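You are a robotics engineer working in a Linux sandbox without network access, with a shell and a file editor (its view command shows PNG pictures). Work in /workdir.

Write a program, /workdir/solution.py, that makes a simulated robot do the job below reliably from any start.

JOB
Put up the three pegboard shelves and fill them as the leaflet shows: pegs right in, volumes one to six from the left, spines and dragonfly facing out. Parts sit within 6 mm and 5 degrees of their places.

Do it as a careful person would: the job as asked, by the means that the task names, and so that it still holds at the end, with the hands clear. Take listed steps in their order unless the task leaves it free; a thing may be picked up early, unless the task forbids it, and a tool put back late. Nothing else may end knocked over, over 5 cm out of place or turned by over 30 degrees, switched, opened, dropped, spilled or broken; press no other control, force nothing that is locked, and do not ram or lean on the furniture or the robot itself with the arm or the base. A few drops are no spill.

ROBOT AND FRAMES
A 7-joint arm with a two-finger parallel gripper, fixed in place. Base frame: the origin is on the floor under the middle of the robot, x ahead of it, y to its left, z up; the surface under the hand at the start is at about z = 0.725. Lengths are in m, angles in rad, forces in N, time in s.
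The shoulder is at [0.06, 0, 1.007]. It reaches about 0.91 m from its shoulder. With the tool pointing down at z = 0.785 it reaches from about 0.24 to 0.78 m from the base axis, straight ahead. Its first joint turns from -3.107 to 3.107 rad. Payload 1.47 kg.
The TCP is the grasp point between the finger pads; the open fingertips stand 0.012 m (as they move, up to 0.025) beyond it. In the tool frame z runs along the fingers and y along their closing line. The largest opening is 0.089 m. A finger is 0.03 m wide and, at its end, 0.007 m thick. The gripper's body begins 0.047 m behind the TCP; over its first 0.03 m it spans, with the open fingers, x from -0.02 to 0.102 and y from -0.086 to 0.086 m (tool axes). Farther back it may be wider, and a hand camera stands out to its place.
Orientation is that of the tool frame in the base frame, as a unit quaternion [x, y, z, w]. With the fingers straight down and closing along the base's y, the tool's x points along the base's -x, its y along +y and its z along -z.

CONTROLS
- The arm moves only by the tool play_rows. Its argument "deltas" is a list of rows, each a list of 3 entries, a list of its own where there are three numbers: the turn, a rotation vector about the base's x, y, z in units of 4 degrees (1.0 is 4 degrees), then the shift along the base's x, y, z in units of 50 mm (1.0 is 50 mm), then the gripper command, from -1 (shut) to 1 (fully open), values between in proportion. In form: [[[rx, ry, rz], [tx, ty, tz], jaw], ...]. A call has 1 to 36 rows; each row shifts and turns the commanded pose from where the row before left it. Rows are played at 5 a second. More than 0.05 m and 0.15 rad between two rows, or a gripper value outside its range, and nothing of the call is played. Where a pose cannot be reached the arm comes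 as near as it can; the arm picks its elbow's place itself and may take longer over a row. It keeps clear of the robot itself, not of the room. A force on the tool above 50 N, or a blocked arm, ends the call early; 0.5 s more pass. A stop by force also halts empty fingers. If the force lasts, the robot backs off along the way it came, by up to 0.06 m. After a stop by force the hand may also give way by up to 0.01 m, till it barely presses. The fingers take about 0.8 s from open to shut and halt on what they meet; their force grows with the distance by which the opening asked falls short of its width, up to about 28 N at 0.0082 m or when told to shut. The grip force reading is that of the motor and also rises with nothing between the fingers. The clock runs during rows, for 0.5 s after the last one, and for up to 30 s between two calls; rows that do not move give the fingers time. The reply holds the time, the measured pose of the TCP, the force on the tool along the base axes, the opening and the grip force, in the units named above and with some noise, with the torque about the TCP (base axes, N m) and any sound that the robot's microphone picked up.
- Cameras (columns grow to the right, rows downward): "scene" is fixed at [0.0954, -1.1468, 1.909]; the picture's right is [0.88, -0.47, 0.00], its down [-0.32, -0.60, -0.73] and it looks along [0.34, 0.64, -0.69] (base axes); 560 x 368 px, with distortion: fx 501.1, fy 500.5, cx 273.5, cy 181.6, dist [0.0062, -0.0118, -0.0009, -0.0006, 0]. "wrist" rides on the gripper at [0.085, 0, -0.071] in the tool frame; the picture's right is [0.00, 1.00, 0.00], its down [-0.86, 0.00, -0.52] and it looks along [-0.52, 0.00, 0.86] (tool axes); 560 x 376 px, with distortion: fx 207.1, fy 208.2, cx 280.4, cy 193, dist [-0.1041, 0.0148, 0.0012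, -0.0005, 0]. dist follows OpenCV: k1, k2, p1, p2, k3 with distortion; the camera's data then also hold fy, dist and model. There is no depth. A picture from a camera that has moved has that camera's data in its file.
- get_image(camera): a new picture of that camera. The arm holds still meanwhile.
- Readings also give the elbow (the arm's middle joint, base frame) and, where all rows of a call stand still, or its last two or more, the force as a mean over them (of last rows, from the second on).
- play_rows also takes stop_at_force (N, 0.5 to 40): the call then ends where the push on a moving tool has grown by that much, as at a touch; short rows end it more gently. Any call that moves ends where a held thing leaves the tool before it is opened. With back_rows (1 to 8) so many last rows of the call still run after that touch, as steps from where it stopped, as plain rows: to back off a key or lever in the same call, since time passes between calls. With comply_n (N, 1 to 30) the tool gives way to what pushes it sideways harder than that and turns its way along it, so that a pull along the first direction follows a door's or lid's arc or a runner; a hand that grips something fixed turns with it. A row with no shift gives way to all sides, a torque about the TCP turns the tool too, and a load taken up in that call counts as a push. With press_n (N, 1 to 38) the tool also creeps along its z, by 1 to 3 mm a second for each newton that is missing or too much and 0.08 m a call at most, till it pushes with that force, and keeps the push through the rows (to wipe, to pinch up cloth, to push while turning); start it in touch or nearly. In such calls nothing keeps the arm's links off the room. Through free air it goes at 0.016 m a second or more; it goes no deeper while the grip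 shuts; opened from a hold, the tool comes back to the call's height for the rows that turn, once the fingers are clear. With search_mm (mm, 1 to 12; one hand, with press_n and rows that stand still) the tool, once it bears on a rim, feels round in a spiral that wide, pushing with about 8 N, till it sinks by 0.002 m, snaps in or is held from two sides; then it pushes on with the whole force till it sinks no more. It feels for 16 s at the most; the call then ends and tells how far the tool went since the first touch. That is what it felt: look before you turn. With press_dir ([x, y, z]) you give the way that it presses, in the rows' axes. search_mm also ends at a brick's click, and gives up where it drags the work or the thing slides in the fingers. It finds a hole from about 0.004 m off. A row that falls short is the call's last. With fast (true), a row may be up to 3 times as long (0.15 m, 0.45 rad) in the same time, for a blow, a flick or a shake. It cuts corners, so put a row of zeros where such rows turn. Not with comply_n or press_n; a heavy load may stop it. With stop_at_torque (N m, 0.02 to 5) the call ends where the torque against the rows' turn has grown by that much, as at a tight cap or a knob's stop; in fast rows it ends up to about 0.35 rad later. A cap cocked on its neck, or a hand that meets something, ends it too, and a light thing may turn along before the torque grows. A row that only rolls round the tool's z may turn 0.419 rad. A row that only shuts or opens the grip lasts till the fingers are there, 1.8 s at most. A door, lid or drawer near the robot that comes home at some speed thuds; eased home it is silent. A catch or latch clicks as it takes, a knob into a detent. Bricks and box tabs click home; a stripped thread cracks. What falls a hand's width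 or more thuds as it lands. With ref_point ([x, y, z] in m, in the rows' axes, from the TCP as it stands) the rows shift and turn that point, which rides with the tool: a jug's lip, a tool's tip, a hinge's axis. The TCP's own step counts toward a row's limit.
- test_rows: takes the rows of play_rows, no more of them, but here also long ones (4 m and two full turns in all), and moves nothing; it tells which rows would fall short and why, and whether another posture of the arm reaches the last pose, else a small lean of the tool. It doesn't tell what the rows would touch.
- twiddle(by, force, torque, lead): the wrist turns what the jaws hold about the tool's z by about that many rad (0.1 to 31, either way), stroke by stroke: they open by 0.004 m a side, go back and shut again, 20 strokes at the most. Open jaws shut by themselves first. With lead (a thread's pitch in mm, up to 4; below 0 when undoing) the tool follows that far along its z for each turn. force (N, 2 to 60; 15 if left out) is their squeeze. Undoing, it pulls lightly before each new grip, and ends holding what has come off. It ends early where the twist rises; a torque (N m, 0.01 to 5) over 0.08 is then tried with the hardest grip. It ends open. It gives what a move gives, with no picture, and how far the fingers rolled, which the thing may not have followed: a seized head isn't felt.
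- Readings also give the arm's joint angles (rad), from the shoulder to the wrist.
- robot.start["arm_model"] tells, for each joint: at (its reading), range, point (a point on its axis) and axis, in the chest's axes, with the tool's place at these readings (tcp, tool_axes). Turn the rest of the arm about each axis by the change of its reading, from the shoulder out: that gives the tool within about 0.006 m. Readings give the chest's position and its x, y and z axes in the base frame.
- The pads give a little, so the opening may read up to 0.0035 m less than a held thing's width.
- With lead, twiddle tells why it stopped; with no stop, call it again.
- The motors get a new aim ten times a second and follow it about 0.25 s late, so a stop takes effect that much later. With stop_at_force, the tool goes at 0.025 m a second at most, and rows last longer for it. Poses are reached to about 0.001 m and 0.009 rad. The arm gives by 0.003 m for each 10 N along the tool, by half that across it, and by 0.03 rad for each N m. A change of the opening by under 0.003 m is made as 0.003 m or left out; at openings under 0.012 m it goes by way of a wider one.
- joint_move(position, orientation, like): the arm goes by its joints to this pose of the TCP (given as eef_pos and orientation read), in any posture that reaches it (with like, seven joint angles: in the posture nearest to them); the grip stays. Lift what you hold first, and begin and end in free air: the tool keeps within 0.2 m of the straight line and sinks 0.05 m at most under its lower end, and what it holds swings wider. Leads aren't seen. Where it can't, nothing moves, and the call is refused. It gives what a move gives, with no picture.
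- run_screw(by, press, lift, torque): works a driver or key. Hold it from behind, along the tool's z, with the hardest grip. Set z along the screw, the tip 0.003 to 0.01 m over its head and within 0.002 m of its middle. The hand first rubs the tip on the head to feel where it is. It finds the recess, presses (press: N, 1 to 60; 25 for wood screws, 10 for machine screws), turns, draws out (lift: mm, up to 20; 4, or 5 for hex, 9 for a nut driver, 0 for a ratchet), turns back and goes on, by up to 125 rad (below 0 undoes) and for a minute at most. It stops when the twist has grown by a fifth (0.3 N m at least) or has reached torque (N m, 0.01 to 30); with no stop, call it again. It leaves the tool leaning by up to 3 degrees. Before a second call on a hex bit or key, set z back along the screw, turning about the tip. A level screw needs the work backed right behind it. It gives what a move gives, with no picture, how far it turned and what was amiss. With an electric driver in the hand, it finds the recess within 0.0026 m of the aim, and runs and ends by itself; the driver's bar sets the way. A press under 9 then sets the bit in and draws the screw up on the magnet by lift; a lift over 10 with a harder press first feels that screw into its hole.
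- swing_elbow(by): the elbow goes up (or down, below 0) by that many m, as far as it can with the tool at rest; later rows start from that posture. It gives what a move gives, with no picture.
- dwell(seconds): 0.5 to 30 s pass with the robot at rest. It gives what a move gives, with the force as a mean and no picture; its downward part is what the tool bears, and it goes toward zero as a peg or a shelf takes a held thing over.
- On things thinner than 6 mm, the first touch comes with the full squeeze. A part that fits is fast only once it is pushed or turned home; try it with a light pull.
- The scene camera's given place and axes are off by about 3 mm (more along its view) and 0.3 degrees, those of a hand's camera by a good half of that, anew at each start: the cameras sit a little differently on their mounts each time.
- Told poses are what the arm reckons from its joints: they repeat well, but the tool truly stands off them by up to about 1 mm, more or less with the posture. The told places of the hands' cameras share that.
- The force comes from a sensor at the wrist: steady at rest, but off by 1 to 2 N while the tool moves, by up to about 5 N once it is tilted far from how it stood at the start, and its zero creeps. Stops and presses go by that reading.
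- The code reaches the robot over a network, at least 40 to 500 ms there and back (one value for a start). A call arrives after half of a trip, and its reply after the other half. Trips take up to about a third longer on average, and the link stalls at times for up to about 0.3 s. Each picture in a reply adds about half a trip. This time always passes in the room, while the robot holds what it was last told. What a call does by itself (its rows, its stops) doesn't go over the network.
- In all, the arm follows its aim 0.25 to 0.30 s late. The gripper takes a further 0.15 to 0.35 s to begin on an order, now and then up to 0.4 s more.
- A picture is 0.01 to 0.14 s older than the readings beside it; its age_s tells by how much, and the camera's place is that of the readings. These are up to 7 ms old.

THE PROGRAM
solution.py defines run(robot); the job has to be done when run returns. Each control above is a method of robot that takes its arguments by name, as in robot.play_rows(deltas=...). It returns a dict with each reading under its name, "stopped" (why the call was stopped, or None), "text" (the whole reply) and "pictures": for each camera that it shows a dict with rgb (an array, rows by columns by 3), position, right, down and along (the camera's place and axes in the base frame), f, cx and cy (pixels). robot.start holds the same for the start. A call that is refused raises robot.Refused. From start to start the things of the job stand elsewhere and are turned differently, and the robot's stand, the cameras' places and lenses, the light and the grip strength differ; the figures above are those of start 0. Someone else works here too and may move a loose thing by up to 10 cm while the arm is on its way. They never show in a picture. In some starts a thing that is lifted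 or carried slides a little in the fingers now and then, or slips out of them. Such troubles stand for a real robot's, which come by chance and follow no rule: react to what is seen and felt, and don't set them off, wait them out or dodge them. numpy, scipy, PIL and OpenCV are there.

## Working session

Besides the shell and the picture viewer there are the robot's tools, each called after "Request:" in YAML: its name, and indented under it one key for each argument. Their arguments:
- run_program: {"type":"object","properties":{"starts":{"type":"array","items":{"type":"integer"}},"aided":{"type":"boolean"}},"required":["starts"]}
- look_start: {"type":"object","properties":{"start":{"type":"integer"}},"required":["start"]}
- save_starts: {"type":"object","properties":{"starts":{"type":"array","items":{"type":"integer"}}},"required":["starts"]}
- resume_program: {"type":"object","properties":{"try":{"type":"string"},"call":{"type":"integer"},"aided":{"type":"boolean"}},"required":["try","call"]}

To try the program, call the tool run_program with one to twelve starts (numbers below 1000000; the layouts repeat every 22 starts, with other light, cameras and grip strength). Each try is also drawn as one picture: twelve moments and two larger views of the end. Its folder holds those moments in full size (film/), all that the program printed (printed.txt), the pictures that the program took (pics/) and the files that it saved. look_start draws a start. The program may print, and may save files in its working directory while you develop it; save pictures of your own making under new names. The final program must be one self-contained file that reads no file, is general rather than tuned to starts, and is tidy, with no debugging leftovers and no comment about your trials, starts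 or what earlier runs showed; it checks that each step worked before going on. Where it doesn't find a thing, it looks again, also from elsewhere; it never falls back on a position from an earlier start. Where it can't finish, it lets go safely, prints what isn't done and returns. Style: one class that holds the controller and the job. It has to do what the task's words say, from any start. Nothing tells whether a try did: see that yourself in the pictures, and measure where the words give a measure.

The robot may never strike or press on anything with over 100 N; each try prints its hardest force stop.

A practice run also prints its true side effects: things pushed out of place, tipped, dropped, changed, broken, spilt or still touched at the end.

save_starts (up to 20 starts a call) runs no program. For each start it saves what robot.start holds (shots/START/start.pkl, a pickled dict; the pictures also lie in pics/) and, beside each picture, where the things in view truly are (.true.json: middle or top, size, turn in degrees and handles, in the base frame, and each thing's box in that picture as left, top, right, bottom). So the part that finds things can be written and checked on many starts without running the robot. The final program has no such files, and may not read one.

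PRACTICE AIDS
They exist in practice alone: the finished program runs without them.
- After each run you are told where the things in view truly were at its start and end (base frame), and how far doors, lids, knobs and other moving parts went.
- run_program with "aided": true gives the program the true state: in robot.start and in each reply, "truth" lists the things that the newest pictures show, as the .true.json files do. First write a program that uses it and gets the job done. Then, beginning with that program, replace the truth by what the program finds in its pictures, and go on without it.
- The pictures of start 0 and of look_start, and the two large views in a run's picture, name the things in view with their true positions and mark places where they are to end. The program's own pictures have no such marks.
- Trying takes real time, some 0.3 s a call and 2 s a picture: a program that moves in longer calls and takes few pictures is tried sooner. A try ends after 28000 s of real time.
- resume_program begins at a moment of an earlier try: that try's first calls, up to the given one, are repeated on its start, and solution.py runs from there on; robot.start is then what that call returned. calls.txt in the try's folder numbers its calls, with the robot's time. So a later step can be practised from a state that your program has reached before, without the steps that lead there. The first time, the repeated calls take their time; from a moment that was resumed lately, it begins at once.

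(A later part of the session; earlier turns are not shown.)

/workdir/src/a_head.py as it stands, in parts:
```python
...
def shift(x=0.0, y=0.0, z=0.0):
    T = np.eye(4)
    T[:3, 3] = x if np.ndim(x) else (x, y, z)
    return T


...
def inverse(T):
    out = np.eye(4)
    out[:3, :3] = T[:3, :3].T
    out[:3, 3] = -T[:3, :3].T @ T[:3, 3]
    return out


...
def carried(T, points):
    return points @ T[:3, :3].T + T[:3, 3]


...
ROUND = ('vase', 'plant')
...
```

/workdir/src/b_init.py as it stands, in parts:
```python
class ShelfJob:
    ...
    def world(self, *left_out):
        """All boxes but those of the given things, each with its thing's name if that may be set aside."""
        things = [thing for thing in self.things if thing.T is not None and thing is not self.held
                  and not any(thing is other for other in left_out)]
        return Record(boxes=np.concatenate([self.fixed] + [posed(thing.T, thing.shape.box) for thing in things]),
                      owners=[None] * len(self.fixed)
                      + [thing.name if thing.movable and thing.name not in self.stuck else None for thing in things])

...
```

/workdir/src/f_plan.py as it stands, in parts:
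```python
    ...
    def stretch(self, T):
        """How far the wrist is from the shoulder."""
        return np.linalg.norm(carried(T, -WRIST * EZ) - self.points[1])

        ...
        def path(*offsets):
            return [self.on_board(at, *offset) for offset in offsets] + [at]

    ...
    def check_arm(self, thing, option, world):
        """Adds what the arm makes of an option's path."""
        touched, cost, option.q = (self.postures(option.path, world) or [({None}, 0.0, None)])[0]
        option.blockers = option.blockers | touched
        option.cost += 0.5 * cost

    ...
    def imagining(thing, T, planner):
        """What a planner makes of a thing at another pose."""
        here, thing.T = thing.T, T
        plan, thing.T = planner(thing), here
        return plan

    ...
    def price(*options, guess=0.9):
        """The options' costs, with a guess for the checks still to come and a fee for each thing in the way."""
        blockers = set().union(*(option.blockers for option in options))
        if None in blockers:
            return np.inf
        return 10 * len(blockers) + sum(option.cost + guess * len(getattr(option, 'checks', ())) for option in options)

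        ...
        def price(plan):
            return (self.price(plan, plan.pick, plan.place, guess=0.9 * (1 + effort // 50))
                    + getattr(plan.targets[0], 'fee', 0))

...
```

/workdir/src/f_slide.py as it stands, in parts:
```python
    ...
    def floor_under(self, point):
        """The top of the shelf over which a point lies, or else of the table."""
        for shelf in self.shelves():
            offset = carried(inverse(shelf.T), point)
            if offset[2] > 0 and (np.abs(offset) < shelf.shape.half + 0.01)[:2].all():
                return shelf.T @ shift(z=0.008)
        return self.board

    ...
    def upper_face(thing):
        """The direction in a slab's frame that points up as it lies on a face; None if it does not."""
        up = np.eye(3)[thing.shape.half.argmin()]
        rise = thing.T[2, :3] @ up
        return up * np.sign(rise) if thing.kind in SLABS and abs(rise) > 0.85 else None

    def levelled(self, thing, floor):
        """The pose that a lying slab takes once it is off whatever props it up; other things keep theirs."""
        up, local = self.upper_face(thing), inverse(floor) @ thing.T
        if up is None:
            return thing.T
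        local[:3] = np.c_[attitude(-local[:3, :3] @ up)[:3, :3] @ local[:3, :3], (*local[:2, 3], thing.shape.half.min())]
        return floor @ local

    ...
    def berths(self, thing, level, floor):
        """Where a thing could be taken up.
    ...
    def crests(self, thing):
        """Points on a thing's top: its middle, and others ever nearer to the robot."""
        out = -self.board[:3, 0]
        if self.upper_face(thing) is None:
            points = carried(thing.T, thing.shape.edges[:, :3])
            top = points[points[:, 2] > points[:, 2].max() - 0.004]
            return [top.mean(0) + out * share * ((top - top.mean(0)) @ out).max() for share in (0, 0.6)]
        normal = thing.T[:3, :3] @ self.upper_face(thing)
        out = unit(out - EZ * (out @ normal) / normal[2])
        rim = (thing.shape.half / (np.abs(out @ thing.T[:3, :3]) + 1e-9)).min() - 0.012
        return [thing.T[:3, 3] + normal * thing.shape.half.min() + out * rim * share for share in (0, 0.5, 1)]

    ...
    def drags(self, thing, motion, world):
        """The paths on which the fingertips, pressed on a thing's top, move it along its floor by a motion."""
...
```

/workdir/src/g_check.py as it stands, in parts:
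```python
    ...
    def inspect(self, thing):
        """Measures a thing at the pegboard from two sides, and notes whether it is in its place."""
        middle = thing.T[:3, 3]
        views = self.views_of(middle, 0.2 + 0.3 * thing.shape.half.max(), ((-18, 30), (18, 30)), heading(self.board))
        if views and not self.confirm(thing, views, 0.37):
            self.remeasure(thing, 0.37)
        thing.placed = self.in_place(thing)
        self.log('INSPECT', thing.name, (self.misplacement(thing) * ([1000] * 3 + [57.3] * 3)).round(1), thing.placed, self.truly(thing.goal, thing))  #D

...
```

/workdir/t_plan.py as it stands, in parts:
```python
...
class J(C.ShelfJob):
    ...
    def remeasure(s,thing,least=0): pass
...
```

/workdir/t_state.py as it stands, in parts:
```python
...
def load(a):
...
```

```bash
cd /workdir && cat src/h_handle.py
```

```text
    # ---------------------------------------------------------------- handling

    def depth(self, A, B):
        """How far pose B lies beyond pose A toward the pegboard."""
        return (B[:3, 3] - A[:3, 3]) @ self.board[:3, 0]

    def check_load(self):
        """Raises if what was held has left the fingers."""
        thing = self.held
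        if thing and (self.width < self.held_width - 0.006 or 'left the tool' in (self.stopped or '')):
            self.play([self.row()] * 6)
            self.held_width = self.width
            if self.width < 0.006:
                self.held = None
                self.lose(thing, self.T @ thing.grip)
                raise RuntimeError(f'the {thing.name} slipped out of the fingers')

    def carry(self, *path, **options):
        arrived, reason = self.move(*path, **options), self.stopped
        self.check_load()
        if not arrived:
            raise RuntimeError(f'a move was {reason}')

    def feel(self, goal, force, step):
        """Moves toward a pose until the tool meets something; tells whether it did."""
        touched = not self.move(goal, step=step, stop_at_force=force) or np.linalg.norm((goal - self.T)[:3, 3]) > 0.004
        if touched and not self.stopped: self.log('SHORT', self.reply['text'][:400].replace('\n', ' '))  #D
        self.check_load()
        return touched

    def creep(self, goal):
        """Goes slowly to a pose that is close to other things; backs off and raises if the tool meets one."""
        start = self.T
        if self.feel(goal, 13, 0.005):
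            self.doubt = self.T[:3, 3]
            self.carry(start, step=0.02)
            raise RuntimeError('something stood in the way')

    def sight_pick(self, thing, pick):
        """Goes down to just before a pick, with a look from afar and from near; a board on its pegs shows too little."""
        if thing.kind.endswith('board') and self.shelved(thing, thing.T):
            return self.creep(self.pick_ways(thing, pick)[1][1])
        views = []
        for _ in range(2):
            views.append(self.look())
            if not self.confirm(thing, views):
                self.move(pick.path[0])
                self.lose(thing, thing.T)
                raise RuntimeError(f'the {thing.name} is not where it was')
            near = self.pick_ways(thing, pick)[1][1]
            if len(views) == 1:
                self.creep(near)
            self.arrive(near)
        if thing.kind.endswith('board') and abs(thing.T[2, 2]) < 0.5:
            fits = [self.refit(thing, views, 0.002, DEG, thing.T @ turn(EX * angle)) for angle in (0, np.pi)]
            if fits[1].score > fits[0].score + 0.02:
                thing.T = fits[1].T
                self.move(pick.path[0])
                raise RuntimeError(f'the grooves of the {thing.name} are on its other face')

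    def scoop(self, thing, pick, entry, at):
        """Brings the lower finger up to a slab's rim and lifts that in an arc, if the pick asks for it."""
        under = entry @ shift(y=np.sign(entry[2, 1]) * (pick.opening - pick.width) / 2)
        chord = (at - under)[:3, 3]
        bulge = entry[:3, 2] * (chord @ chord) / (16 * thing.shape.half.max())
        return np.allclose(entry, at, atol=0.002) or self.glide([under, moved(under, chord / 2 - bulge), at], 0.005)

    def pick_up(self, thing, plan):
        pick, self.planned = plan.pick, plan.q
        thing.vain.append(thing.T @ pick.entry)
        self.go_to_start(plan.path, thing)
        self.set_jaws(pick.opening)
        self.sight_pick(thing, pick)
        loaded, (far, near, entry) = self.pick_ways(thing, pick)
        at = loaded[2]
        if not self.feel(entry, 8, 0.005) and self.arrive(entry) and self.scoop(thing, pick, entry, at):
            self.set_jaws(0)
            self.play([self.row()] * 2)
        if self.jaw > -1 or abs(self.width - pick.hold.width + 0.001) > 0.005:
            self.set_jaws(pick.opening)
            self.move(near, far)
            self.doubt, thing.misses = at[:3, 3], thing.misses + 1
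            raise RuntimeError(f'the fingers did not get hold of the {thing.name}')
        thing.grip, thing.last = inverse(pick.hold.T), self.squared(thing.T, pick)
        thing.grip[[0, 2], 3] = (inverse(self.T) @ at @ thing.grip)[[0, 2], 3]
        self.held, self.held_width, thing.pinched, thing.placed, thing.movable = thing, self.width, self.width, False, True
        thing.vain, thing.misses, thing.faint = [], 0, False
        self.learn_grip()
        self.carry(loaded[1], step=0.012)
        self.carry(loaded[0])

    def lower(self, at):
        """Lowers the load until it stands, which is early if it has slid down unseen."""
        above = moved(at, z=0.006)
        if self.feel(above, 7, 0.003):
            return self.T[2, 3] - at[2, 3] < 0.03
        self.arrive(above)
        return self.feel(moved(at, z=-0.012), 5, 0.001)

    def seat_peg(self, at):
        """Feeds the held peg into its hole, feeling round the hole's place where it meets the rim."""
        for y, z in PECKS:
            self.arrive(self.on_board(at, -0.042, y, z - 0.001))
            self.feel(self.on_board(self.T, x=0.016), 6, 0.002)
            self.log('peck', y, z, 36 + 1000 * self.depth(at, self.T))  #D
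            if self.depth(at, self.T) > -0.029:
                self.feel(self.on_board(self.T, x=self.depth(self.T, at) + 0.002), 14, 0.003)
                self.log('peg depth', 36 + 1000 * self.depth(at, self.T))  #D
                return self.caught_sideways()
            self.move(self.on_board(self.T, x=-0.006))
        return False

    def caught_sideways(self):
        """Whether the held peg is in a hole, and has not just swung in the fingers."""
        middle = self.on_board(self.T, x=-0.004)
        self.carry(middle)
        caught = self.feel(self.on_board(middle, y=0.009), 5, 0.001)
        self.log('sideways', caught, (twist_between(middle, self.T)[:3] * 1000).round(1))  #D
        self.carry(middle)
        if caught:
            self.feel(self.on_board(middle, x=0.006), 10, 0.002)
        return caught

    def lay_board(self, at):
        """Lays the held board on its pegs and slides it back to the pegboard."""
        laid = self.lower(self.on_board(at, x=-0.005))
        if laid:
            self.feel(self.on_board(self.T, x=0.011), 7, 0.001)
        return laid

    def choose_place(self, thing, targets):
        """The first of the targets to which rows can take the thing as it now sits in the fingers, or None."""
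        hold, world = Record(T=inverse(thing.grip), width=self.width), self.world()
        for target in self.suiting(hold, targets)[:40]:
            place = Record(**vars(target), hold=hold)
            self.check_place(thing, place, world)
            if not place.blockers and any(self.rows_cost(route + place.path, world) < 7 for route in itertools.islice(
                    self.routes(self.T, place.path[0], self.airborne(), world), 3)):
                return place
        return None

    def approach(self, thing, place, targets):
        """Takes the held thing to just before a place, or before another of the targets if it slides on the way."""
        for stage in range(3 - place.spare):
            self.follow_grip()
            slid = np.linalg.norm(twist_between(inverse(place.hold.T), thing.grip) * (1, 1, 1, 0.06, 0.06, 0.06)) > 0.005
            if slid:
                if stage == 2:
                    self.carry(place.path[0])
                place = self.choose_place(thing, targets)
            if place is None or not place.spare and abs(self.width - thing.pinched) > 0.006:
                raise RuntimeError(f'the {thing.name} cannot be put there as it is held')
            loaded, empty = self.ways(thing, place.T, place.T @ inverse(thing.grip))
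            if stage == 0 or slid:
                self.go_to_start(loaded + empty[1::-1])
            if not place.spare and (stage == 1 or stage == 2 and slid):
                self.creep(loaded[1])
        return place, loaded, empty

    def put_down(self, thing, place, targets):
        """Takes the held thing to one of the targets and lets it go there."""
        place, (far, near, at), empty = self.approach(thing, place, targets)
        seat = {'peg': self.seat_peg, 'short board': self.lay_board, 'long board': self.lay_board}
        if place.spare:
            if not (self.feel(near, 13, 0.005) or self.lower(at) or self.stopped):
                self.feel(moved(at, z=-0.04), 5, 0.002)
        elif not seat.get(thing.kind, self.lower)(at):
            self.carry(near, far, step=0.02)
            raise RuntimeError(f'the {thing.name} did not come to rest as it should')
        miss = twist_between(place.T, self.T @ thing.grip)
        self.log('released off', (miss * ([1000] * 3 + [57.3] * 3)).round(1))  #D
        thing.T, thing.movable, self.held = twisted(place.T, miss * (1, 1, 0, 0, 0, 1)), place.spare, None
        self.set_jaws(self.release_width(thing, max(place.hold.width, self.width)))
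        self.carry(moved(empty[1], z=max(miss[2], 0)), empty[0], step=0.02)
        if place.spare and (thing.unsure or abs(miss[2]) > 0.005 or not self.confirm(thing, [self.look()])):
            self.remeasure(thing)
            thing.unsure = thing.T[2, 2] < 0.99

    def let_go(self, thing):
        """Lowers the load where it is until it rests on something, and opens the fingers."""
        self.held = None
        self.feel(moved(self.T, z=TABLE - self.T[2, 3]), 8, 0.005)
        self.lose(thing, self.T @ thing.grip)
        self.set_jaws(self.width + 0.02)
        self.move(self.T @ shift(z=-0.06), step=0.01)

    def drag(self, thing, plan):
        """Presses the fingertips on a thing and takes it along."""
        _, near, start, end = plan.path[:4]
        self.set_jaws(plan.opening)
        self.go_to_start(plan.path, thing)
        self.creep(near)
        self.arrive(near)
        if self.feel(moved(start, z=-0.014), 5, 0.002):
            self.glide(self.wiggled(self.T, moved(end, (self.T - start)[:3, 3])), 0.008, press_n=5, press_dir=[0, 0, -1])
            thing.T = twisted(plan.T, twist_between(end, self.T) * (1, 1, 0, 0, 0, 0))
        self.carry(moved(self.T, z=0.012), step=0.008)
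        self.carry(moved(self.T @ shift(z=-0.13), z=0.008))
        self.remeasure(thing)

    def shove(self, thing, plan):
        """Sets the fingertips down behind a lying slab and pushes it along."""
        _, near, behind, *steps, away = plan.path
        self.set_jaws(SPREAD)
        self.go_to_start(plan.path, thing)
        self.creep(near)
        self.creep(behind)
        self.glide(steps, 0.005, stop_at_force=12)
        short = (self.T - steps[-1])[:3, 3] * (1, 1, 0)
        thing.T = moved(plan.T, short)
        self.carry(moved(away, short), step=0.015)
        self.remeasure(thing)

    def tip_up(self, thing, plan):
        """Pushes a lying slab against a kerb and lifts its free end round that, until it stands."""
        arc = plan.arc
        self.set_jaws(0)
        self.go_to_start(plan.path, thing)
        self.creep(plan.path[1])
        self.creep(plan.path[2])
        self.arrive(plan.path[2])
        if self.feel(moved(arc[0].T, arc[0].way * 0.008), 6, 0.002):
            offset = arc[0].way * ((self.T - arc[0].T)[:3, 3] @ arc[0].way)
            for before, after in zip(arc, arc[1:]):
                deeper = ((self.T - before.T)[:3, 3] - offset) @ before.way
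                self.glide([moved(after.T, offset + after.way * deeper)], 0.007, press_n=8,
                           press_dir=unit(before.way + after.way).tolist())
                self.log('tip', round(deeper * 1000, 1), (offset * 1000).round(1), self.force)  #D
            thing.T = moved(plan.T, offset)
        self.carry(moved(self.T, z=0.01), step=0.001)
        self.carry(raised(moved(self.T, z=0.03), plan.path[0][2, 3]))
        self.remeasure(thing)

    def push(self, thing, T, way):
        """Pushes a thing along one of the pegboard's axes to a pose; false if the fingertips cannot get at it."""
        push = self.plan_push(thing, T, way)
        if push.blockers and None not in push.blockers:
            self.clear_way([push])
            push = self.plan_push(thing, T, way)
        if push.blockers:
            return False
        far, near, at = push.path
        along = self.board[:3, :3] @ way
        self.set_jaws(0)
        self.go_to_start(push.path)
        self.creep(near)
        self.arrive(near)
        beyond = 0.012 if thing.kind == 'peg' else 0.0015 * (abs((T - thing.T)[:3, 3] @ along) < 0.006)
        touched = self.feel(moved(at, along * beyond), 12, 0.002 if thing.kind == 'peg' else 0.003)
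        if touched and thing.kind == 'peg':
            self.feel(moved(at, along * beyond), 16, 0.001)
        short = (at - self.T)[:3, 3] @ along
        self.log('pushed', thing.name, (twist_between(at, self.T) * ([1000] * 3 + [57.3] * 3)).round(1))  #D
        thing.T = moved(thing.T, along * ((T - thing.T)[:3, 3] @ along - max(short, 0)))
        self.carry(moved(self.T, -along * 0.015), far)
        if thing.kind == 'peg':
            thing.placed = touched and short < 0.004
            if not touched:
                self.lose(thing, thing.T)
                raise RuntimeError(f'the {thing.name} is not in its hole')
        return True
```

```bash
cd /workdir && cat t_why2.py t_state.py plan_all.sh t_cov.py | head -150; sed -n 1,40p t_cover.py
```

```text
from t_state import *
for a in sys.argv[1:]:
    j,th=load(a); w=j.world(th); print((C.inverse(j.board)@th.T).round(2))
    c=collections.Counter()
    for p in j.picks(th,False):
        st=0
        while p.checks and None not in p.blockers:
            p.checks.pop(0)(th,p,w); st+=1
        c[st,None in p.blockers]+=1
    print(c)
    for dx,dy in ((-.04,0),(-.03,.03),(-.08,0)):
        for o in j.drags(th,C.shift(dx,dy),w):
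            if None not in o.blockers:
                j.check_arm(th,o,w); print(dx,dy,o.path[2][:3,2].round(2),o.path[2][:3,3].round(3),o.blockers,round(o.cost,1),round(j.stretch(o.path[2]),3))
"""load(run, time) -> mock job at the checkpoint nearest that time"""
from t_fall import *
import collections,functools
@functools.lru_cache(None)
def states(run):
    S=[]
    with open(f'runs/{run}/states.pkl','rb') as f:
        while True:
            try: S.append(pickle.load(f))
            except EOFError: return S
def load(a):
    run,t=a.split(':'); run=run.replace('_','_start')
    t,label,st=min(states(run),key=lambda s:abs(s[0]-float(t))); st=copy.deepcopy(st)
    r=Mock(pickle.load(open(f"shots/{int(run.split('start')[1])%22}/start.pkl",'rb'))); j=K(r)
    for k in ('T','q','board','fixed','things'): setattr(j,k,st[k])
    r.bind(j); j.t0=time.process_time()
    for th in j.things:
        th.shape=C.KINDS[th.kind]; th.setbacks=0; th.vain=[]; th.faint=th.cornered=False; th.misses=0
    th0={t.name:t for t in states(run)[0][2]['things']}
    j.fixed=np.concatenate([j.fixed[:11]]+[C.posed(th0[t.name].T,C.HOLDERS[t.kind]) for t in j.things if t.kind in C.HOLDERS])
    th=j.named(label.replace('loose ','').replace('sought ',''))
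    print('==',a,label,(C.carried(C.inverse(j.board),th.T[:3,3])*1000).round(),th.T[2,:3].round(2))
    return j,th
if __name__=='__main__':
  for a in sys.argv[1:]:
    j,th=load(a)
    try:
        for k in range(7):
            if not th.placed: j.advance(th)
        print('OK' if th.placed else 'FAILED',round(j.robot.t),round(time.process_time()-j.t0))
    except RuntimeError as e: print('FAILED',e,round(time.process_time()-j.t0))
#!/bin/bash
export OMP_NUM_THREADS=1 OPENBLAS_NUM_THREADS=1
printf "%s\n" "$@" | xargs -P2 -I{} sh -c 'timeout 280 python t_plan.py {} > tmp/plan{}.txt 2>&1'
for n in "$@"; do awk '/== layout/{printf "%s: ",$3} /plan .*set\(\).*aside/{printf "%s%s ",substr($4,1,2),substr($5,1,3)} / plan /{t=$2} /^OK|^FAILED|!!|Error|TROUBLE/{printf "| cpu %s %s",t,$0} END{print ""}' tmp/plan$n.txt | sed 's/(se//g' | cut -c1-260; done
"""synthetic falls: t_cov.py seed... (suffix v = verbose)"""
from t_state import *
import io,contextlib,signal
RUNS=['029_start101','029_start102','029_start103']+['030_start%d'%n for n in (105,106,107,109,110,111,112,113,114,115)]
def setup(seed):
    rng=np.random.default_rng(seed)
    while True:
        run=rng.choice(RUNS); kind=rng.choice(['book','bookend','frame','vase','plant'],p=[.55,.2,.1,.07,.08])
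        S=[s for s in states(run) if not s[1].startswith(('sought','loose')) and [t for t in s[2]['things'] if t.name==s[1]][0].kind==kind and all(t.T is not None for t in s[2]['things'])]
        if not S: continue
        t,label,st=S[rng.integers(len(S))]
        with contextlib.redirect_stdout(io.StringIO()): j,th=load(f"{run.replace('_start','_')}:{t}")
        if j.shelved(th,th.T): continue
        a=th.T[:3,3].copy(); b=j.on_board(th.goal,-.12)[:3,3]
        first=[x for x in j.things if not x.placed][0]
        if first is not th: b=C.carried(j.board,np.array([-.42,-.55,0]))
        u=min(1,rng.random()*1.6); ang=[np.arctan2(p[1],p[0]) for p in(a,b)]; r=[np.hypot(*p[:2]) for p in(a,b)]
        an,rr=ang[0]+u*(ang[1]-ang[0]),r[0]+u*(r[1]-r[0]); p=np.r_[rr*np.cos(an),rr*np.sin(an)]+rng.normal(0,.06,2)
        st=C.STANCES[kind]
        down={'book':[C.EY,-C.EY]*5+[C.EX,-C.EX],'frame':[C.EX,-C.EX]*4+[C.EY,C.EZ],'bookend':st[1:],'vase':st[1:],'plant':st[1:]}[kind]; down=down[rng.integers(len(down))]
        A=C.turn(C.EZ*rng.uniform(0,6.28))@C.attitude(down); th.T=C.shift(*p,C.TABLE-j.foot(th,A)[2])@A
        x=C.carried(C.inverse(j.board),th.T[:3,3])
        if x[0]<C.TABLE_EDGE+.03 or x[0]>-.02: continue
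        w=j.world(th); B=w.boxes; low=B[:,2,3]+(np.abs(B[:,2,:3])*B[:,3,:3]).sum(1)<C.TABLE+.06
        if j.upper_face(th) is not None:
            th.T=j.settled(th,j.levelled(th,j.board),B[low])
            if j.upper_face(th) is None: continue
        pts=C.carried(th.T,th.shape.edges[:,:3]); ins=np.einsum('bji,bnj->bni',B[:,:3,:3],pts-B[:,None,:3,3]); depth=(B[:,None,3,:3]-np.abs(ins)).min(2).max(1)
        if depth.max()>.004 or C.box_gaps(C.posed(th.T,th.shape.box),B[~low]).min()<-.004: continue
        th.unsure=th.movable=True; th.placed=False; j.t0=time.process_time()
        return j,th,first is th,f"{seed} {run[4:].replace('start','')}:{int(t)} {label} {(x[:2]*1000).round()} z{(th.T[2,3]-C.TABLE)*1000:.0f} up{th.T[2,:3].round(1)}"
def late(*a): raise TimeoutError
if __name__=='__main__':
  signal.signal(signal.SIGALRM,late)
  for a in sys.argv[1:]:
    j,th,final,text=setup(int(a.rstrip('v'))); out=io.StringIO(); res='FAILED'; signal.alarm(400)
    with contextlib.redirect_stdout(sys.stdout if a.endswith('v') else out):
        try:
            for k in range(9):
                if th.placed or not final and th.T[2,2]>.99: res='ok'; break
                try:
                    if j.held: j.park(th)
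                    elif not (j.advance(th) is None if final else j.set_aside(th)): break
                except RuntimeError as e:
                    print('set() loose x ERR')
                    if 'no way to take' in str(e): raise
        except RuntimeError as e: res='FAILED '+str(e)[:25]
        except (TimeoutError,SystemExit): res='FAILED slow'
    L=out.getvalue().splitlines()
    acts=[(l.split('loose ')[1].split(' (')[0].split()[-1] if 'loose' in l else 'aside' if 'aside' in l else 'final') for l in L if 'set()' in l and 'route' not in l and 'shift' not in l]
    print(res,text,round(time.process_time()-j.t0),'s',' '.join(acts),flush=True)
"""collects cover colours of books at all checkpoints, with true identity"""
from dev import *
import copy,functools
np.set_printoptions(suppress=True,linewidth=200)
def pk(f):
    S=[]
    with open(f,'rb') as h:
        while True:
            try: S.append(pickle.load(h))
            except EOFError: return S
@functools.lru_cache(None)
def pics(run):
    fs=sorted(glob.glob(f'runs/{run}/pics/*.png'),key=lambda f:int(f.split('/')[-1].split('_')[0])); fs=[f for f in fs if '/000_' not in f]
    ts=np.array([float(l.split()[1]) for l in open(f'runs/{run}/calls.txt') if 'get_image' in l])[-len(fs):]
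    return fs,ts,pk(f'runs/{run}/truths.pkl')
def restore(run,st):
    j=job(int(run.split('start')[1])); vars(j).update(copy.deepcopy(st)); j.masks={}; j.log=lambda *a:None
    for t in j.things: t.shape=C.KINDS[t.kind]
    return j
def views_between(j,run,t0,t1):
    fs,ts,tr=pics(run); tt=np.array([x[0] for x in tr])
    return [view(j,f,tr[np.abs(tt-t).argmin()][1]) for f,t in zip(fs,ts) if t0<=t<=t1]
NAMES=dict(blue=1,green=2,red=3,cream=4,teal=5,brown=6)
if __name__=='__main__':
  out=[]
  for run in sorted(r.split('/')[1] for r in glob.glob('runs/0[23]*/states.pkl') if int(r[5:8])>=25):
    S=pk(f'runs/{run}/states.pkl'); fs,ts,tr=pics(run)
    j=restore(run,S[0][2]); j.held=None
    vs=views_between(j,run,0,S[0][0])[4:19]
    own={}
    for b in j.things:
        if b.kind=='book' and b.T is not None and b.T[2,2]>.9:
            near=sorted((v for v in vs if j.in_picture(v,j.project(v,b.T[:3,3]))),key=lambda v:np.linalg.norm(v.T[:3,3]-b.T[:3,3]))[:7]
            own[b.name]=j.looks_of('book',b.T,near,j.world(b).boxes[1:])
    if not own: continue
    white=np.nanmedian([o['body'] for o in own.values()],axis=0)
    for t,label,st in S:
        if 'volume' not in label or not (label.startswith('sought') or label.startswith('loose')): continue
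        j=restore(run,st); b=j.named(label.split(' ',1)[1]); k=np.searchsorted(ts,t+0.05)
        vs=views_between(j,run,ts[k-3]-.01,ts[k-1]+.01)
```

```bash
cd /workdir && python - <<'E'
import re
p='src/f_slide.py'; s=open(p).read()
old=s[s.index("        if self.upper_face(thing) is None:\n            points = carried(thing.T, thing.shape.edges[:, :3])\n            top"):s.index("        normal = thing.T[:3, :3] @ self.upper_face(thing)\n        out")]
new='''        if self.upper_face(thing) is None:
            edges = thing.shape.edges
            points = carried(thing.T, edges[:, :3])
            level = (edges[:, 6:12].reshape(-1, 2, 3) @ thing.T[2, :3]).max(1) > 0.93
            top = points[(points[:, 2] > points[:, 2].max() - 0.004) | level & (thing.kind not in ROUND)]
            front = top[top @ out > (top @ out).max() - 0.004].mean(0)
            return [top.mean(0) + share * (front - top.mean(0)) for share in (0, 0.3, 0.6)]
'''
s=s.replace(old,new); open(p,'w').write(s)
p='src/g_check.py'; s=open(p).read()
s=s.replace('''            self.remeasure(thing, 0.37)
        thing.placed''','''            self.remeasure(thing, 0.37)
            thing.unsure = thing.T[2, 2] < 0.99
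        thing.placed''')
open(p,'w').write(s)
E
export OMP_NUM_THREADS=1 OPENBLAS_NUM_THREADS=1
(timeout 200 python t_state.py 032_237:2231 2>&1 | cut -c1-200 | grep -v "swing\|play" | head -30) > tmp/a.txt &
(timeout 200 python t_state.py 032_223:2432 2>&1 | cut -c1-200 | grep -v "swing\|play" | head -30) > tmp/b.txt; wait; cat tmp/a.txt tmp/b.txt
```

```text
== 032_237:2231 sought right bookend [-95. 150.  15.] [-0.05 -0.92 -0.38]
  0 right bookend None
  1 right bookend None
  13 loose right bookend None None
FAILED there is no way to take the right bookend to its place 13
== 032_223:2432 sought right bookend [-40. -92. 127.] [ 1.   -0.    0.03]
  0 right bookend None
  1 right bookend None
  1 loose right bookend None None
FAILED there is no way to take the right bookend to its place 1
```

```bash
cd /workdir && export OMP_NUM_THREADS=1 OPENBLAS_NUM_THREADS=1; cat > tmp/w.py <<'E'
import sys; sys.path.insert(0,'/workdir')
from t_state import *
for a in sys.argv[1:]:
    j,th=load(a); w=j.world(th); print((C.inverse(j.board)@th.T).round(2))
    print([ (C.carried(C.inverse(j.board),c)*1000).round() for c in j.crests(th)])
    print([(t.name,(C.carried(C.inverse(j.board),t.T[:3,3])*1000).round().tolist()) for t in j.things if not t.placed])
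    for dx,dy in ((-.04,0),(-.03,.03),(-.08,0)):
        for o in j.drags(th,C.shift(dx,dy),w):
            if None not in o.blockers:
                j.check_arm(th,o,w); print(dx,dy,o.path[2][:3,2].round(2),o.path[2][:3,3].round(3),o.blockers,round(o.cost,1),round(j.stretch(o.path[2]),3))
    floor=j.floor_under(th.T[:3,3]); level=j.levelled(th,floor)
    for b in j.berths(th,level,floor):
        p=j.imagining(th,b.T,b.planner); print((C.carried(C.inverse(j.board),b.T[:3,3])*1000).round(), p and round(j.price(p),1))
E
timeout 200 python tmp/w.py 032_237:2231 2>&1 | cut -c1-200 | head -70; cat src/f_plan.py | sed -n 1,200p
```

```text
== 032_237:2231 sought right bookend [-95. 150.  15.] [-0.05 -0.92 -0.38]
[[ 0.91  0.12 -0.41 -0.09]
 [ 0.42 -0.36  0.83  0.15]
 [-0.05 -0.92 -0.38  0.02]
 [ 0.    0.    0.    1.  ]]
[array([-85., 123.,  49.]), array([-90., 121.,  48.]), array([-96., 119.,  48.])]
[('right bookend', [-95.0, 150.0, 15.0]), ('plant', [-445.0, 235.0, 40.0]), ('frame', [-422.0, -339.0, 44.0]), ('vase', [-530.0, -557.0, 47.0])]
[-55. 150.  15.] None
[-67. 178.  15.] None
[-95. 190.  15.] None
[-123.  178.   15.] None
[-135.  150.   15.] None
[-123.  122.   15.] None
[-95. 110.  15.] None
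[-67. 122.  15.] None
[-15. 150.  15.] None
[-38. 206.  15.] None
[-95. 230.  15.] None
[-151.  206.   15.] 3.8
[-175.  150.   15.] 3.1
[-151.   93.   15.] None
[-95.  70.  15.] None
[-38.  93.  15.] None
[ 35. 150.  15.] None
[ -3. 242.  15.] None
[-95. 280.  15.] None
[-187.  242.   15.] 3.1
[-225.  150.   15.] 1.2
[-187.   58.   15.] 4.7
[-95.  20.  15.] None
[-3. 58. 15.] None
    # ---------------------------------------------------------------- planning

    def on_board(self, T, x=0.0, y=0.0, z=0.0):
        """The pose shifted along the pegboard's axes."""
        return moved(T, self.board[:3, :3] @ (x, y, z))

    def stretch(self, T):
        """How far the wrist is from the shoulder."""
        return np.linalg.norm(carried(T, -WRIST * EZ) - self.points[1])

    @staticmethod
    def foot(thing, T):
        """The point under a thing's middle at the height of its lowest edge."""
        return np.r_[T[:2, 3], T[2, 3] + (thing.shape.edges[:, :3] @ T[2, :3]).min()]

    def shelved(self, thing, T):
        """Whether a thing at T is up at the pegboard, and not on the table."""
        return self.foot(thing, T)[2] > TABLE + 0.06 and carried(inverse(self.board), T[:3, 3])[0] > -0.125

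    def ways(self, thing, T, at, style='straight'):
        """The tool's ways to its pose at a thing at T, with the thing and without it; each is far, near and at."""
        def path(*offsets):
            return [self.on_board(at, *offset) for offset in offsets] + [at]

        def along_pads(way):
            return moved(at, unit(way - at[:3, 1] * (way @ at[:3, 1])) * 0.066)

        back, out = -at[:3, 2], -self.board[:3, 0]
        if not self.shelved(thing, T):
            foot = self.foot(thing, T)
            aside, lift = {'straight': (0 * EZ, 0.05 * EZ), 'drawn out': (0.14 * out, 0.11 * out + 0.02 * EZ),
                           'slanted': (0.12 * unit(back * (1, 1, 0)), 0.05 * unit(back + 0.3 * EZ))}[style]
            high = moved(raised(shift(foot + 0.06 * EZ), TABLE + 0.165), aside)
            for lean in np.arange(0, 37, 6) * DEG:
                far = high @ turn(np.cross(unit(foot - self.points[1]), EZ) * lean) @ shift(-foot) @ at
                if self.stretch(far) < EASY_REACH:
                    break
            return [far, moved(at, lift), at], [far, along_pads(back if style == 'drawn out' else lift), at]
        if thing.kind == 'peg':
            return (path((-0.14, 0, max(0.0, CRUISE - at[2, 3])), (-0.056, 0, 0)),
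                    path((-0.09, 0, 0.06), (-0.045, 0, 0.03)))
        if thing.kind.endswith('board'):
            over = max(0.03, 0.98 - at[2, 3])
            return path((-0.13, 0, over), (-0.02, 0, 0.025)), path((-0.1, 0, over / 2), (-0.07, 0, 0))
        side = -0.007 * (thing.kind == 'book' and abs(at[2, 1]) < 0.1)
        return (path((-0.12, side, 0.06), (0, side, 0.03)),
                [self.on_board(at, -0.11, 0, 0.077), along_pads(out + 0.7 * EZ), at])

    @staticmethod
    def squared(T, pick):
        """Where a thing at T will stand once the fingers have shut on it."""
        return T @ pick.lean

    def pick_ways(self, thing, pick):
        T = self.squared(thing.T, pick)
        return (self.ways(thing, T, T @ pick.hold.T, pick.style)[0],
                self.ways(thing, T, thing.T @ pick.entry, pick.style)[1])

    def new_pick(self, hold, lean, entry, width, cost):
        return Record(hold=hold, lean=lean, entry=entry, width=width, cost=cost, blockers=set(),
                      checks=[self.check_grasp, self.check_pick, self.check_arm])

    @staticmethod
    def weariness(thing, at):
        """A cost for the tries at about a tool pose that have been in vain."""
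        return sum(2.5 for T in thing.vain if np.linalg.norm((at - T)[:3] * (0.04, 0.04, 0.04, 1)) < 0.02)

    def pinches(self, thing, final):
        """The holds within reach on a thing as it stands, each with the turn that suits the thing to it and a cost."""
        count, T = SYMMETRY.get(thing.kind, 1), thing.T
        floor = self.foot(thing, T)[2] if self.shelved(thing, T) and thing.kind != 'peg' else TABLE
        for hold, k in itertools.product(grasps(thing.kind, final), range(count)):
            flip = turn(EZ * 2 * np.pi * k / count)
            at, cost = T @ flip @ hold.T, hold.cost
            level = abs(at[2, 1]) < 0.5
            sunk = max(0.0, floor + 0.003 - (at[2, 3] + 0.024 * at[2, 2] - 0.0155 * abs(at[2, 0]))) * level
            if at[2, 2] > 0.1 or sunk > (0.012 if final else 0.016) or self.stretch(at) > FULL_REACH + 0.04:
                continue
            if not final:
                cost += 0.8 * (1 + at[2, 2]) * level + 10 * np.linalg.norm(carried(at, PAD * EZ)[:2] - T[:2, 3])
            for more in (0, 0.009) if level and not final and T[2, 2] < 0.99 else (0,):
                lifted = inverse(T @ flip) @ moved(at, z=sunk + more)
                if not more or (np.abs(carried(lifted, 0.011 * EZ)) < thing.shape.half).all():
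                    yield Record(T=lifted, width=hold.width) if sunk + more else hold, flip, cost + 50 * sunk + 120 * more

    def picks(self, thing, final):
        """The ways to take a thing that are within reach, not yet checked for room."""
        T, found = thing.T, []
        twists = [np.multiply(twist, way * DEG) for twist in TWISTS.get(thing.kind, ()) for way in (1, -1)
                  if thing.kind == 'book' or not final]
        for hold, flip, cost in self.pinches(thing, final):
            at = T @ flip @ hold.T
            found.append(self.new_pick(hold, flip, flip @ hold.T, hold.width, cost))
            pad, ahead = shift(carried(at, PAD * EZ)), np.cross(at[:3, 1], EZ)
            for yaw, tip in twists if np.abs(T[2, :3]).max() > 0.99 and abs(at[2, 1]) < 0.1 else ():
                lean = (inverse(T) @ pad @ turn(EZ * yaw) @ turn(ahead * np.sign(ahead @ T[:3, 3]) * tip)
                        @ inverse(pad) @ T @ flip)
                found.append(self.new_pick(hold, lean, lean @ hold.T, hold.width + 0.05 * np.hypot(yaw, tip),
                                           cost + 1 + 7 * abs(yaw) + 20 * abs(tip) + 4 * thing.misses))
        for scoop in scoops(thing.kind) if thing.kind in SLABS and not final else ():
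            if T[2, :3] @ scoop.up > 0.7 and (T @ scoop.entry)[2, 2] < 0.1:
                found.append(self.new_pick(scoop.hold, scoop.lean, scoop.entry, scoop.width, scoop.cost))
        for pick in found:
            pick.cost += self.weariness(thing, T @ pick.entry)
        return found

    def load_clash(self, thing, path, hold, world):
        load = posed(inverse(hold.T), thing.shape.box)
        need = np.minimum(self.leeway(posed(path[2], load), world, 0.0), -0.002)
        far_off = np.linalg.norm((path[1] - path[2])[:3, 3]) > 0.08
        return self.judge(posed(self.swept(path[:2 + far_off]), load), world, need)[0]

    def check_grasp(self, thing, pick, world):
        at = thing.T @ pick.entry
        pick.blockers = {None} if self.stretch(at) > FULL_REACH else self.hand_clash(
            [at], min(pick.width + ROOMS[-1], OPENING), world)[0]

    def check_pick(self, thing, pick, world):
        """Gives a pick the path and the opening that meet the least."""
        rated = []
        for (fee, pick.style), room in itertools.product(self.styles(thing), ROOMS):
            loaded, empty = self.pick_ways(thing, pick)
            if abs((empty[1] - empty[2])[:3, 3] @ empty[2][:3, 2]) < 0.01:
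                continue
            opening = min(pick.width + room, OPENING)
            touched, near = self.hand_clash(empty + loaded[2:], opening, world)
            touched |= self.hand_clash(loaded, pick.hold.width, world)[0] | self.load_clash(thing, loaded, pick.hold, world)
            rated.append(Record(cost=pick.cost + 0.5 * near + fee + 150 * (ROOMS[0] - room), blockers=touched,
                                style=pick.style, opening=opening, path=empty + loaded[::-1]))
            if not touched:
                break
        vars(pick).update(vars(min(rated, key=self.price, default=Record(blockers={None}))))

    def styles(self, thing):
        """The ways in which a thing may be lifted, with their fees."""
        if self.shelved(thing, thing.T):
            return [(0, 'straight')]
        close = carried(inverse(self.board), thing.T[:3, 3])[0] > -0.2
        return [(0, 'straight'), (0.5, 'slanted')] + [(2, 'drawn out')] * int(close)

    @staticmethod
    def release_width(thing, width):
        return min(width + (0.022 if thing.kind.endswith('board') else 0.013), OPENING)

    def check_place(self, thing, place, world):
        """Gives a place its path, and finds what stands in that."""
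        at = place.T @ place.hold.T
        if at[2, 2] > 0.1 or self.stretch(at) > FULL_REACH:
            place.blockers = {None}
            return
        loaded, empty = self.ways(thing, place.T, at)
        place.path = loaded + empty[1::-1]
        touched, near = self.hand_clash(place.path, self.release_width(thing, place.hold.width), world)
        place.blockers = touched | self.load_clash(thing, loaded, place.hold, world)
        place.cost += 0.5 * near
        if place.blockers and place.spare:
            place.blockers = {None}

    def check_arm(self, thing, option, world):
        """Adds what the arm makes of an option's path."""
        touched, cost, option.q = (self.postures(option.path, world) or [({None}, 0.0, None)])[0]
        option.blockers = option.blockers | touched
        option.cost += 0.5 * cost

    def check_carry(self, thing, plan, world):
        """Joins a plan's pick and place by a route on which rows can carry the thing, or at a fee by joint moves."""
        hold, rated = plan.pick.hold, [Record(path=plan.pick.path, q=plan.pick.q, blockers=set(), cost=9.0)]
        boxes = np.concatenate([hand_boxes(hold.width), posed(inverse(hold.T), thing.shape.box)])
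        for route in itertools.islice(self.routes(plan.pick.path[-1], plan.place.path[0], boxes, world), 3):
            path = plan.pick.path + route + plan.place.path
            for touched, cost, q in self.postures(path, world)[:1]:
                rated.append(Record(path=path, q=q, blockers=touched, cost=0.5 * cost))
            if self.price(rated[-1]) < 1.2:
                break
        vars(plan).update(vars(min(rated, key=self.price)))

    @staticmethod
    def imagining(thing, T, planner):
        """What a planner makes of a thing at another pose."""
        here, thing.T = thing.T, T
        plan, thing.T = planner(thing), here
        return plan

    def check_onward(self, thing, plan, world):
        """Gives a plan's target a fee for how hard it would be for the next step's planner to take the thing on."""
        target = plan.targets[0]
        if not hasattr(target, 'fee'):
            onward = self.imagining(thing, target.T, plan.onward)
            target.fee = max(onward.pick.cost - 2.5, 0) if onward and not onward.pick.blockers else np.inf

    @staticmethod
    def price(*options, guess=0.9):
        """The options' costs, with a guess for the checks still to come and a fee for each thing in the way."""
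        blockers = set().union(*(option.blockers for option in options))
        if None in blockers:
            return np.inf
        return 10 * len(blockers) + sum(option.cost + guess * len(getattr(option, 'checks', ())) for option in options)

    def suiting(self, hold, targets):
        """The targets at which a hold has the tool point down, and hardly back toward the robot."""
```

```bash
cd /workdir && export OMP_NUM_THREADS=1 OPENBLAS_NUM_THREADS=1; sed -i 's/\.max(1) > 0\.93$/.max(1) > 0.87/' src/f_slide.py; timeout 200 python tmp/w.py 032_237:2231 2>&1 | cut -c1-200 | grep -v "\] None$" | head -40; sed -n 200,345p src/f_plan.py
```

```text
== 032_237:2231 sought right bookend [-95. 150.  15.] [-0.05 -0.92 -0.38]
[[ 0.91  0.12 -0.41 -0.09]
 [ 0.42 -0.36  0.83  0.15]
 [-0.05 -0.92 -0.38  0.02]
 [ 0.    0.    0.    1.  ]]
[array([-97., 156.,  34.]), array([-108.,  163.,   30.]), array([-119.,  169.,   26.])]
[('right bookend', [-95.0, 150.0, 15.0]), ('plant', [-445.0, 235.0, 40.0]), ('frame', [-422.0, -339.0, 44.0]), ('vase', [-530.0, -557.0, 47.0])]
-0.04 0 [ 0.92  0.07 -0.37] [0.7   0.056 0.783] {'plant'} 2.6 0.406
-0.04 0 [ 0.86  0.06 -0.5 ] [0.7   0.056 0.778] set() 2.2 0.414
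-0.04 0 [ 0.86  0.06 -0.5 ] [0.7   0.056 0.778] set() 2.1 0.414
-0.04 0 [ 0.82  0.06 -0.57] [0.695 0.063 0.782] set() 3.3 0.419
-0.04 0 [ 0.74  0.05 -0.67] [0.693 0.063 0.777] set() 2.8 0.435
-0.04 0 [ 0.74  0.05 -0.67] [0.693 0.063 0.777] set() 2.7 0.435
-0.04 0 [ 0.92  0.07 -0.37] [0.69  0.062 0.779] {'plant'} 3.4 0.398
-0.04 0 [ 0.86  0.06 -0.5 ] [0.689 0.062 0.774] set() 3.9 0.406
-0.04 0 [ 0.86  0.06 -0.5 ] [0.689 0.062 0.774] set() 2.8 0.406
-0.04 0 [ 0.82  0.06 -0.57] [0.685 0.069 0.778] set() 3.5 0.41
-0.04 0 [ 0.74  0.05 -0.67] [0.683 0.069 0.773] set() 3.5 0.425
-0.04 0 [ 0.74  0.05 -0.67] [0.683 0.069 0.773] set() 3.4 0.425
-0.04 0 [ 0.92  0.07 -0.37] [0.679 0.069 0.775] {'plant'} 4.3 0.39
-0.04 0 [ 0.86  0.06 -0.5 ] [0.678 0.069 0.77 ] set() 3.9 0.397
-0.04 0 [ 0.86  0.06 -0.5 ] [0.678 0.069 0.77 ] set() 3.8 0.397
-0.03 0.03 [ 0.92  0.09 -0.37] [0.7   0.056 0.783] {'plant'} 2.6 0.406
-0.03 0.03 [ 0.86  0.08 -0.5 ] [0.7   0.056 0.778] set() 2.2 0.414
-0.03 0.03 [ 0.86  0.08 -0.5 ] [0.7   0.056 0.778] set() 2.2 0.414
-0.03 0.03 [ 0.82  0.08 -0.57] [0.695 0.063 0.782] set() 3.3 0.419
-0.03 0.03 [ 0.74  0.07 -0.67] [0.694 0.062 0.777] set() 2.8 0.435
-0.03 0.03 [ 0.74  0.07 -0.67] [0.694 0.062 0.777] set() 2.6 0.435
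-0.03 0.03 [ 0.92  0.09 -0.37] [0.69  0.062 0.779] {'plant'} 3.3 0.398
-0.03 0.03 [ 0.86  0.08 -0.5 ] [0.689 0.062 0.774] set() 3.8 0.405
-0.03 0.03 [ 0.86  0.08 -0.5 ] [0.689 0.062 0.774] set() 2.8 0.405
-0.03 0.03 [ 0.82  0.08 -0.57] [0.685 0.069 0.778] set() 3.5 0.409
-0.03 0.03 [ 0.74  0.07 -0.67] [0.683 0.069 0.773] set() 3.5 0.425
-0.03 0.03 [ 0.74  0.07 -0.67] [0.683 0.069 0.773] set() 3.3 0.425
-0.03 0.03 [ 0.92  0.09 -0.37] [0.679 0.069 0.775] {'plant'} 4.1 0.39
-0.03 0.03 [ 0.86  0.08 -0.5 ] [0.678 0.069 0.77 ] set() 5.0 0.397
-0.03 0.03 [ 0.86  0.08 -0.5 ] [0.678 0.069 0.77 ] {'plant'} 3.6 0.397
-0.08 0 [ 0.92  0.07 -0.37] [0.7   0.056 0.783] {'plant'} 3.3 0.406
-0.08 0 [ 0.86  0.06 -0.5 ] [0.7   0.056 0.778] set() 3.3 0.414
-0.08 0 [ 0.86  0.06 -0.5 ] [0.7   0.056 0.778] set() 2.5 0.414
        """The targets at which a hold has the tool point down, and hardly back toward the robot."""
        at = np.array([target.T for target in targets]).reshape(-1, 4, 4) @ hold.T
        outward = (at[:, :2, 2] * unit(at[:, :2, 3] - self.points[0, :2])).sum(1)
        return list(itertools.compress(targets, (at[:, 2, 2] < 0.1) & (outward > -0.55)))

    def cheapest(self, thing, picks, targets, onward=None):
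        """The best plan from one of the picks to one of the targets.

        Each is checked only as far as is needed, and the longer that takes, the more those count that are nearly checked.
        """
        world, places, queue, order, effort = self.world(thing), {}, [], itertools.count(), 0

        def price(plan):
            return (self.price(plan, plan.pick, plan.place, guess=0.9 * (1 + effort // 50))
                    + getattr(plan.targets[0], 'fee', 0))

        def enter(plan):
            if price(plan) < np.inf:
                heapq.heappush(queue, (price(plan), next(order), plan))

        def propose(pick, targets):
            while targets:
                place = places.setdefault((id(pick.hold), len(targets)), Record(
                    **vars(targets[0]), hold=pick.hold, blockers=set(), checks=[self.check_place, self.check_arm]))
                if None not in place.blockers and getattr(targets[0], 'fee', 0) < np.inf:
                    return enter(Record(pick=pick, place=place, targets=targets, fresh=True, cost=0.0, blockers=set(),
                                        onward=onward, checks=[self.check_onward] * bool(onward) + [self.check_carry]))
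                targets = targets[1:]

        suited = {key: self.suiting(hold, targets) for key, hold in {id(pick.hold): pick.hold for pick in picks}.items()}
        for pick in picks:
            propose(pick, suited[id(pick.hold)])
        while queue and effort < 400:
            known, _, plan = heapq.heappop(queue)
            part = max(plan.pick, plan.place, key=lambda option: len(option.checks))
            part = part if part.checks else plan
            if price(plan) < known + 1e-6:
                if not part.checks:
                    plan.blockers = plan.blockers | plan.pick.blockers | plan.place.blockers
                    plan.cost = known
                    return plan
                effort += (part is plan) * 3 + (len(part.checks) == 1)
                part.checks.pop(0)(thing, part, world)
            if plan.fresh and None not in plan.pick.blockers and (len(plan.pick.checks) < 2 or price(plan) == np.inf):
                plan.fresh = False
                propose(plan.pick, plan.targets[1:])
            enter(plan)
        return None

    def final_targets(self, thing):
        """A thing's place, and the spots from which it can be pushed there."""
        return [Record(T=self.on_board(thing.goal, x * MM) @ shift(y=y * MM), cost=cost, spare=False)
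                for x, y, cost in ((0, 0, 0), *STANDOFFS.get(thing.kind, ()))]

    def plan_final(self, thing):
        return self.cheapest(thing, self.picks(thing, True), self.final_targets(thing))

    def room_for(self, *options):
        """The boxes that the hand and the arm sweep on the options' paths."""
        swept = []
        for option in options:
            swept += [posed(self.swept(option.path, 0.04), hand_boxes(0.05)),
                      self.arm_boxes(self.follow(option.q[None], option.path)[0][0, ::2])]
        return np.concatenate([boxes.reshape(-1, 4, 4) for boxes in swept])

    def free_spots(self, thing, stance, yaws, keep_free=(), count=30):
        """Targets on the table, away from the work, its edge and other things, with the stance turned to the robot."""
        places = grid_mm(np.arange(-560, -170, 30), np.arange(-800, 380, 30), [-self.foot(thing, stance)[2] / MM])
        spots = carried(self.board, places)
        away = spots[:, :2] - self.points[0, :2]
        reach, others, found = np.linalg.norm(away, axis=1), self.world(thing).boxes[1:], []
        for yaw, fee in yaws.items():
            poses = np.tile(stance, (len(spots), 1, 1))
            bearings = np.arctan2(away[:, 1], away[:, 0]) + yaw * DEG
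            poses[:, :3, :3] = Rotation.from_rotvec(np.outer(bearings, EZ)).as_matrix() @ stance[:3, :3]
            poses[:, :3, 3] = spots
            boxes = posed(shift(z=0.001) @ poses, thing.shape.box)[:, 0]
            room = box_gaps(others, boxes, 0.07)
            inside = self.inland(spots) - np.abs(self.board[:3, 0] @ poses[:, :3, :3]) @ thing.shape.half
            fine = (0.27 < reach) & (reach < 0.8) & (room > 0.035) & (inside > 0.02)
            for swept in keep_free:
                fine &= box_gaps(swept, boxes, 0.02) > 0.015
            costs = (fee + 50 * (0.07 - room) + 2 * (places[:, 1] > -0.4) + 6 * np.abs(reach - 0.6)
                     + 35 * np.maximum(0.12 - inside, 0))
            kept = []
            for k in np.nonzero(fine)[0][np.argsort(costs[fine])]:
                if len(kept) < count and np.linalg.norm(spots[kept] - spots[k], axis=1).min(initial=1) > 0.055:
                    kept.append(k)
            found += [Record(T=poses[k], spare=True, cost=costs[k]) for k in kept]
        return sorted(found, key=lambda spot: spot.cost)

    def spare_targets(self, thing, keep_free=()):
        """Lists of free spots with their fees: upright and turned to the robot, turned otherwise, in other stances."""
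        upright = turn(EZ * (heading(thing.goal) - heading(self.board))) @ thing.shape.rest
        facing = (0, 30, -30, 60, -60, 90) if thing.kind.endswith('board') else (0,)
        yield 0, self.free_spots(thing, upright, {yaw: abs(yaw) / 90 for yaw in facing}, keep_free)
        yield 5, self.free_spots(thing, upright, ANY_YAW, keep_free, 5)
        for fee, stances in STOPOVERS.get(thing.kind, {}).items():
            spots = [spot for down in stances for spot in self.free_spots(thing, attitude(down), ANY_YAW, keep_free, 4)]
            yield fee, sorted(spots, key=lambda spot: spot.cost)

    def plan_aside(self, thing, for_regrip=False, keep_free=()):
        """A plan to stand a thing on a free spot; for a regrip, on one from which it can go on toward its place."""
        best, picks = None, self.picks(thing, False)
        reached = [fee for fee, stances in STOPOVERS.get(thing.kind, {}).items()
                   if (np.array(stances) @ thing.T[2, :3] < -0.99).any()]
        for fee, spots in self.spare_targets(thing, keep_free):
            if fee in reached or best and best.cost < fee + 14:
                break
            picks = [pick for pick in picks if None not in pick.blockers]
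            plan = self.cheapest(thing, picks, spots, self.plan_final if for_regrip and not fee else None)
            if plan and not (best and best.cost < plan.cost + fee):
                best, plan.cost = plan, plan.cost + fee
        return best

    def plan_relay(self, thing, keep_free):
        """A plan to lay a fallen thing, just as it lies, on a free spot from which it can be stood up."""
        spots = self.free_spots(thing, attitude(-thing.T[2, :3]), ANY_YAW, keep_free, 3)
        return self.cheapest(thing, self.picks(thing, False), spots, self.plan_aside)

    def plan_push(self, thing, T, way):
        """A path on which the shut fingertips push a thing, low down, along one of the pegboard's axes to T."""
        world, half, along = self.world(thing), thing.shape.half, self.board[:3, :3] @ way
        travel = max(0.0, (T[:3, 3] - thing.T[:3, 3]) @ along)
        height = 0.0 if half[2] < 0.02 else (0.02 if way[0] else 0.016) - half[2]
        point = T[:3, 3] - along * (half @ np.abs(way)) + T[:3, 2] * height
        if thing.kind == 'book':
            point -= self.board[:3, 1] * 0.003 * way[0]
        options = []
        for tilt, yaw, roll in itertools.product((57, 48, 67), way[1] * np.array([25, 15, 40]) if way[1] else (0,),
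                                                 (0,) if thing.kind == 'peg' else (90, -90)):
            at = slant(tilt * DEG, heading(self.board) + yaw * DEG) @ turn(EZ * roll * DEG)
            at[:3, 3] = point - foremost(at, along)
            near = moved(at, -along * (travel + 0.012))
            path = [moved(near @ shift(z=-0.11), z=0.02), near, at]
            touched, cost = self.hand_clash(path[:2] + [moved(at, -along * 0.007)], 0.0, world)
            options.append(Record(path=path, blockers=touched, cost=0.3 * cost + abs(tilt - 57) / 20))
            if None not in touched:
                self.check_arm(thing, options[-1], world)
                if self.price(options[-1]) < 1.5:
                    break
        return min(options, key=self.price)
```

```bash
cd /workdir && export OMP_NUM_THREADS=1 OPENBLAS_NUM_THREADS=1; (timeout 200 python t_state.py 032_237:2231 2>&1 | cut -c1-200 | grep -v "swing\|play" | head -30) > tmp/a.txt & cd /workdir; timeout 200 python tmp/w.py 032_223:2432 2>&1 | cut -c1-200 | head -40; wait; cat tmp/a.txt
```

```text
== 032_223:2432 sought right bookend [-40. -92. 127.] [ 1.   -0.    0.03]
[[-0.03 -0.03  1.   -0.04]
 [-0.   -1.   -0.03 -0.09]
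 [ 1.   -0.    0.03  0.13]
 [ 0.    0.    0.    1.  ]]
[array([-41., -89., 151.]), array([-53., -90., 151.]), array([-65., -90., 150.])]
[('right bookend', [-40.0, -92.0, 127.0]), ('plant', [-503.0, -561.0, 40.0]), ('frame', [-413.0, -294.0, 44.0]), ('vase', [-326.0, 237.0, 47.0])]
[-15. -92. 127.] None
[-23. -74. 127.] None
[-40. -67. 127.] None
[-58. -74. 127.] None
[-65. -92. 127.] None
[ -58. -110.  127.] None
[ -40. -117.  127.] 8.1
[ -23. -110.  127.] None
== 032_237:2231 sought right bookend [-95. 150.  15.] [-0.05 -0.92 -0.38]
  0 right bookend None
  0 right bookend None
  1 route 4.0 [[-0.095, 0.15], [-0.175, 0.15], [-0.175, 0.15]] plan_take set()
  7 loose right bookend drag (set(), np.float64(2.5))
  11 right bookend set() 8.6 [0.255, -0.539] aside [0.0, 0.0, 0.0] straight [0.0, 0.0, 1.0] 0.016 [-1.0, -25.0, 9.0] [0.37, -0.84, -0.39]
  13 right bookend set() 7.5 [0.742, -0.219]  [0.0, 0.0, 0.0] straight [-0.0, -0.0, 1.0] 0.016 [17.0, -1.0, -6.0] [0.28, -0.78, -0.56]
OK 130 15
```

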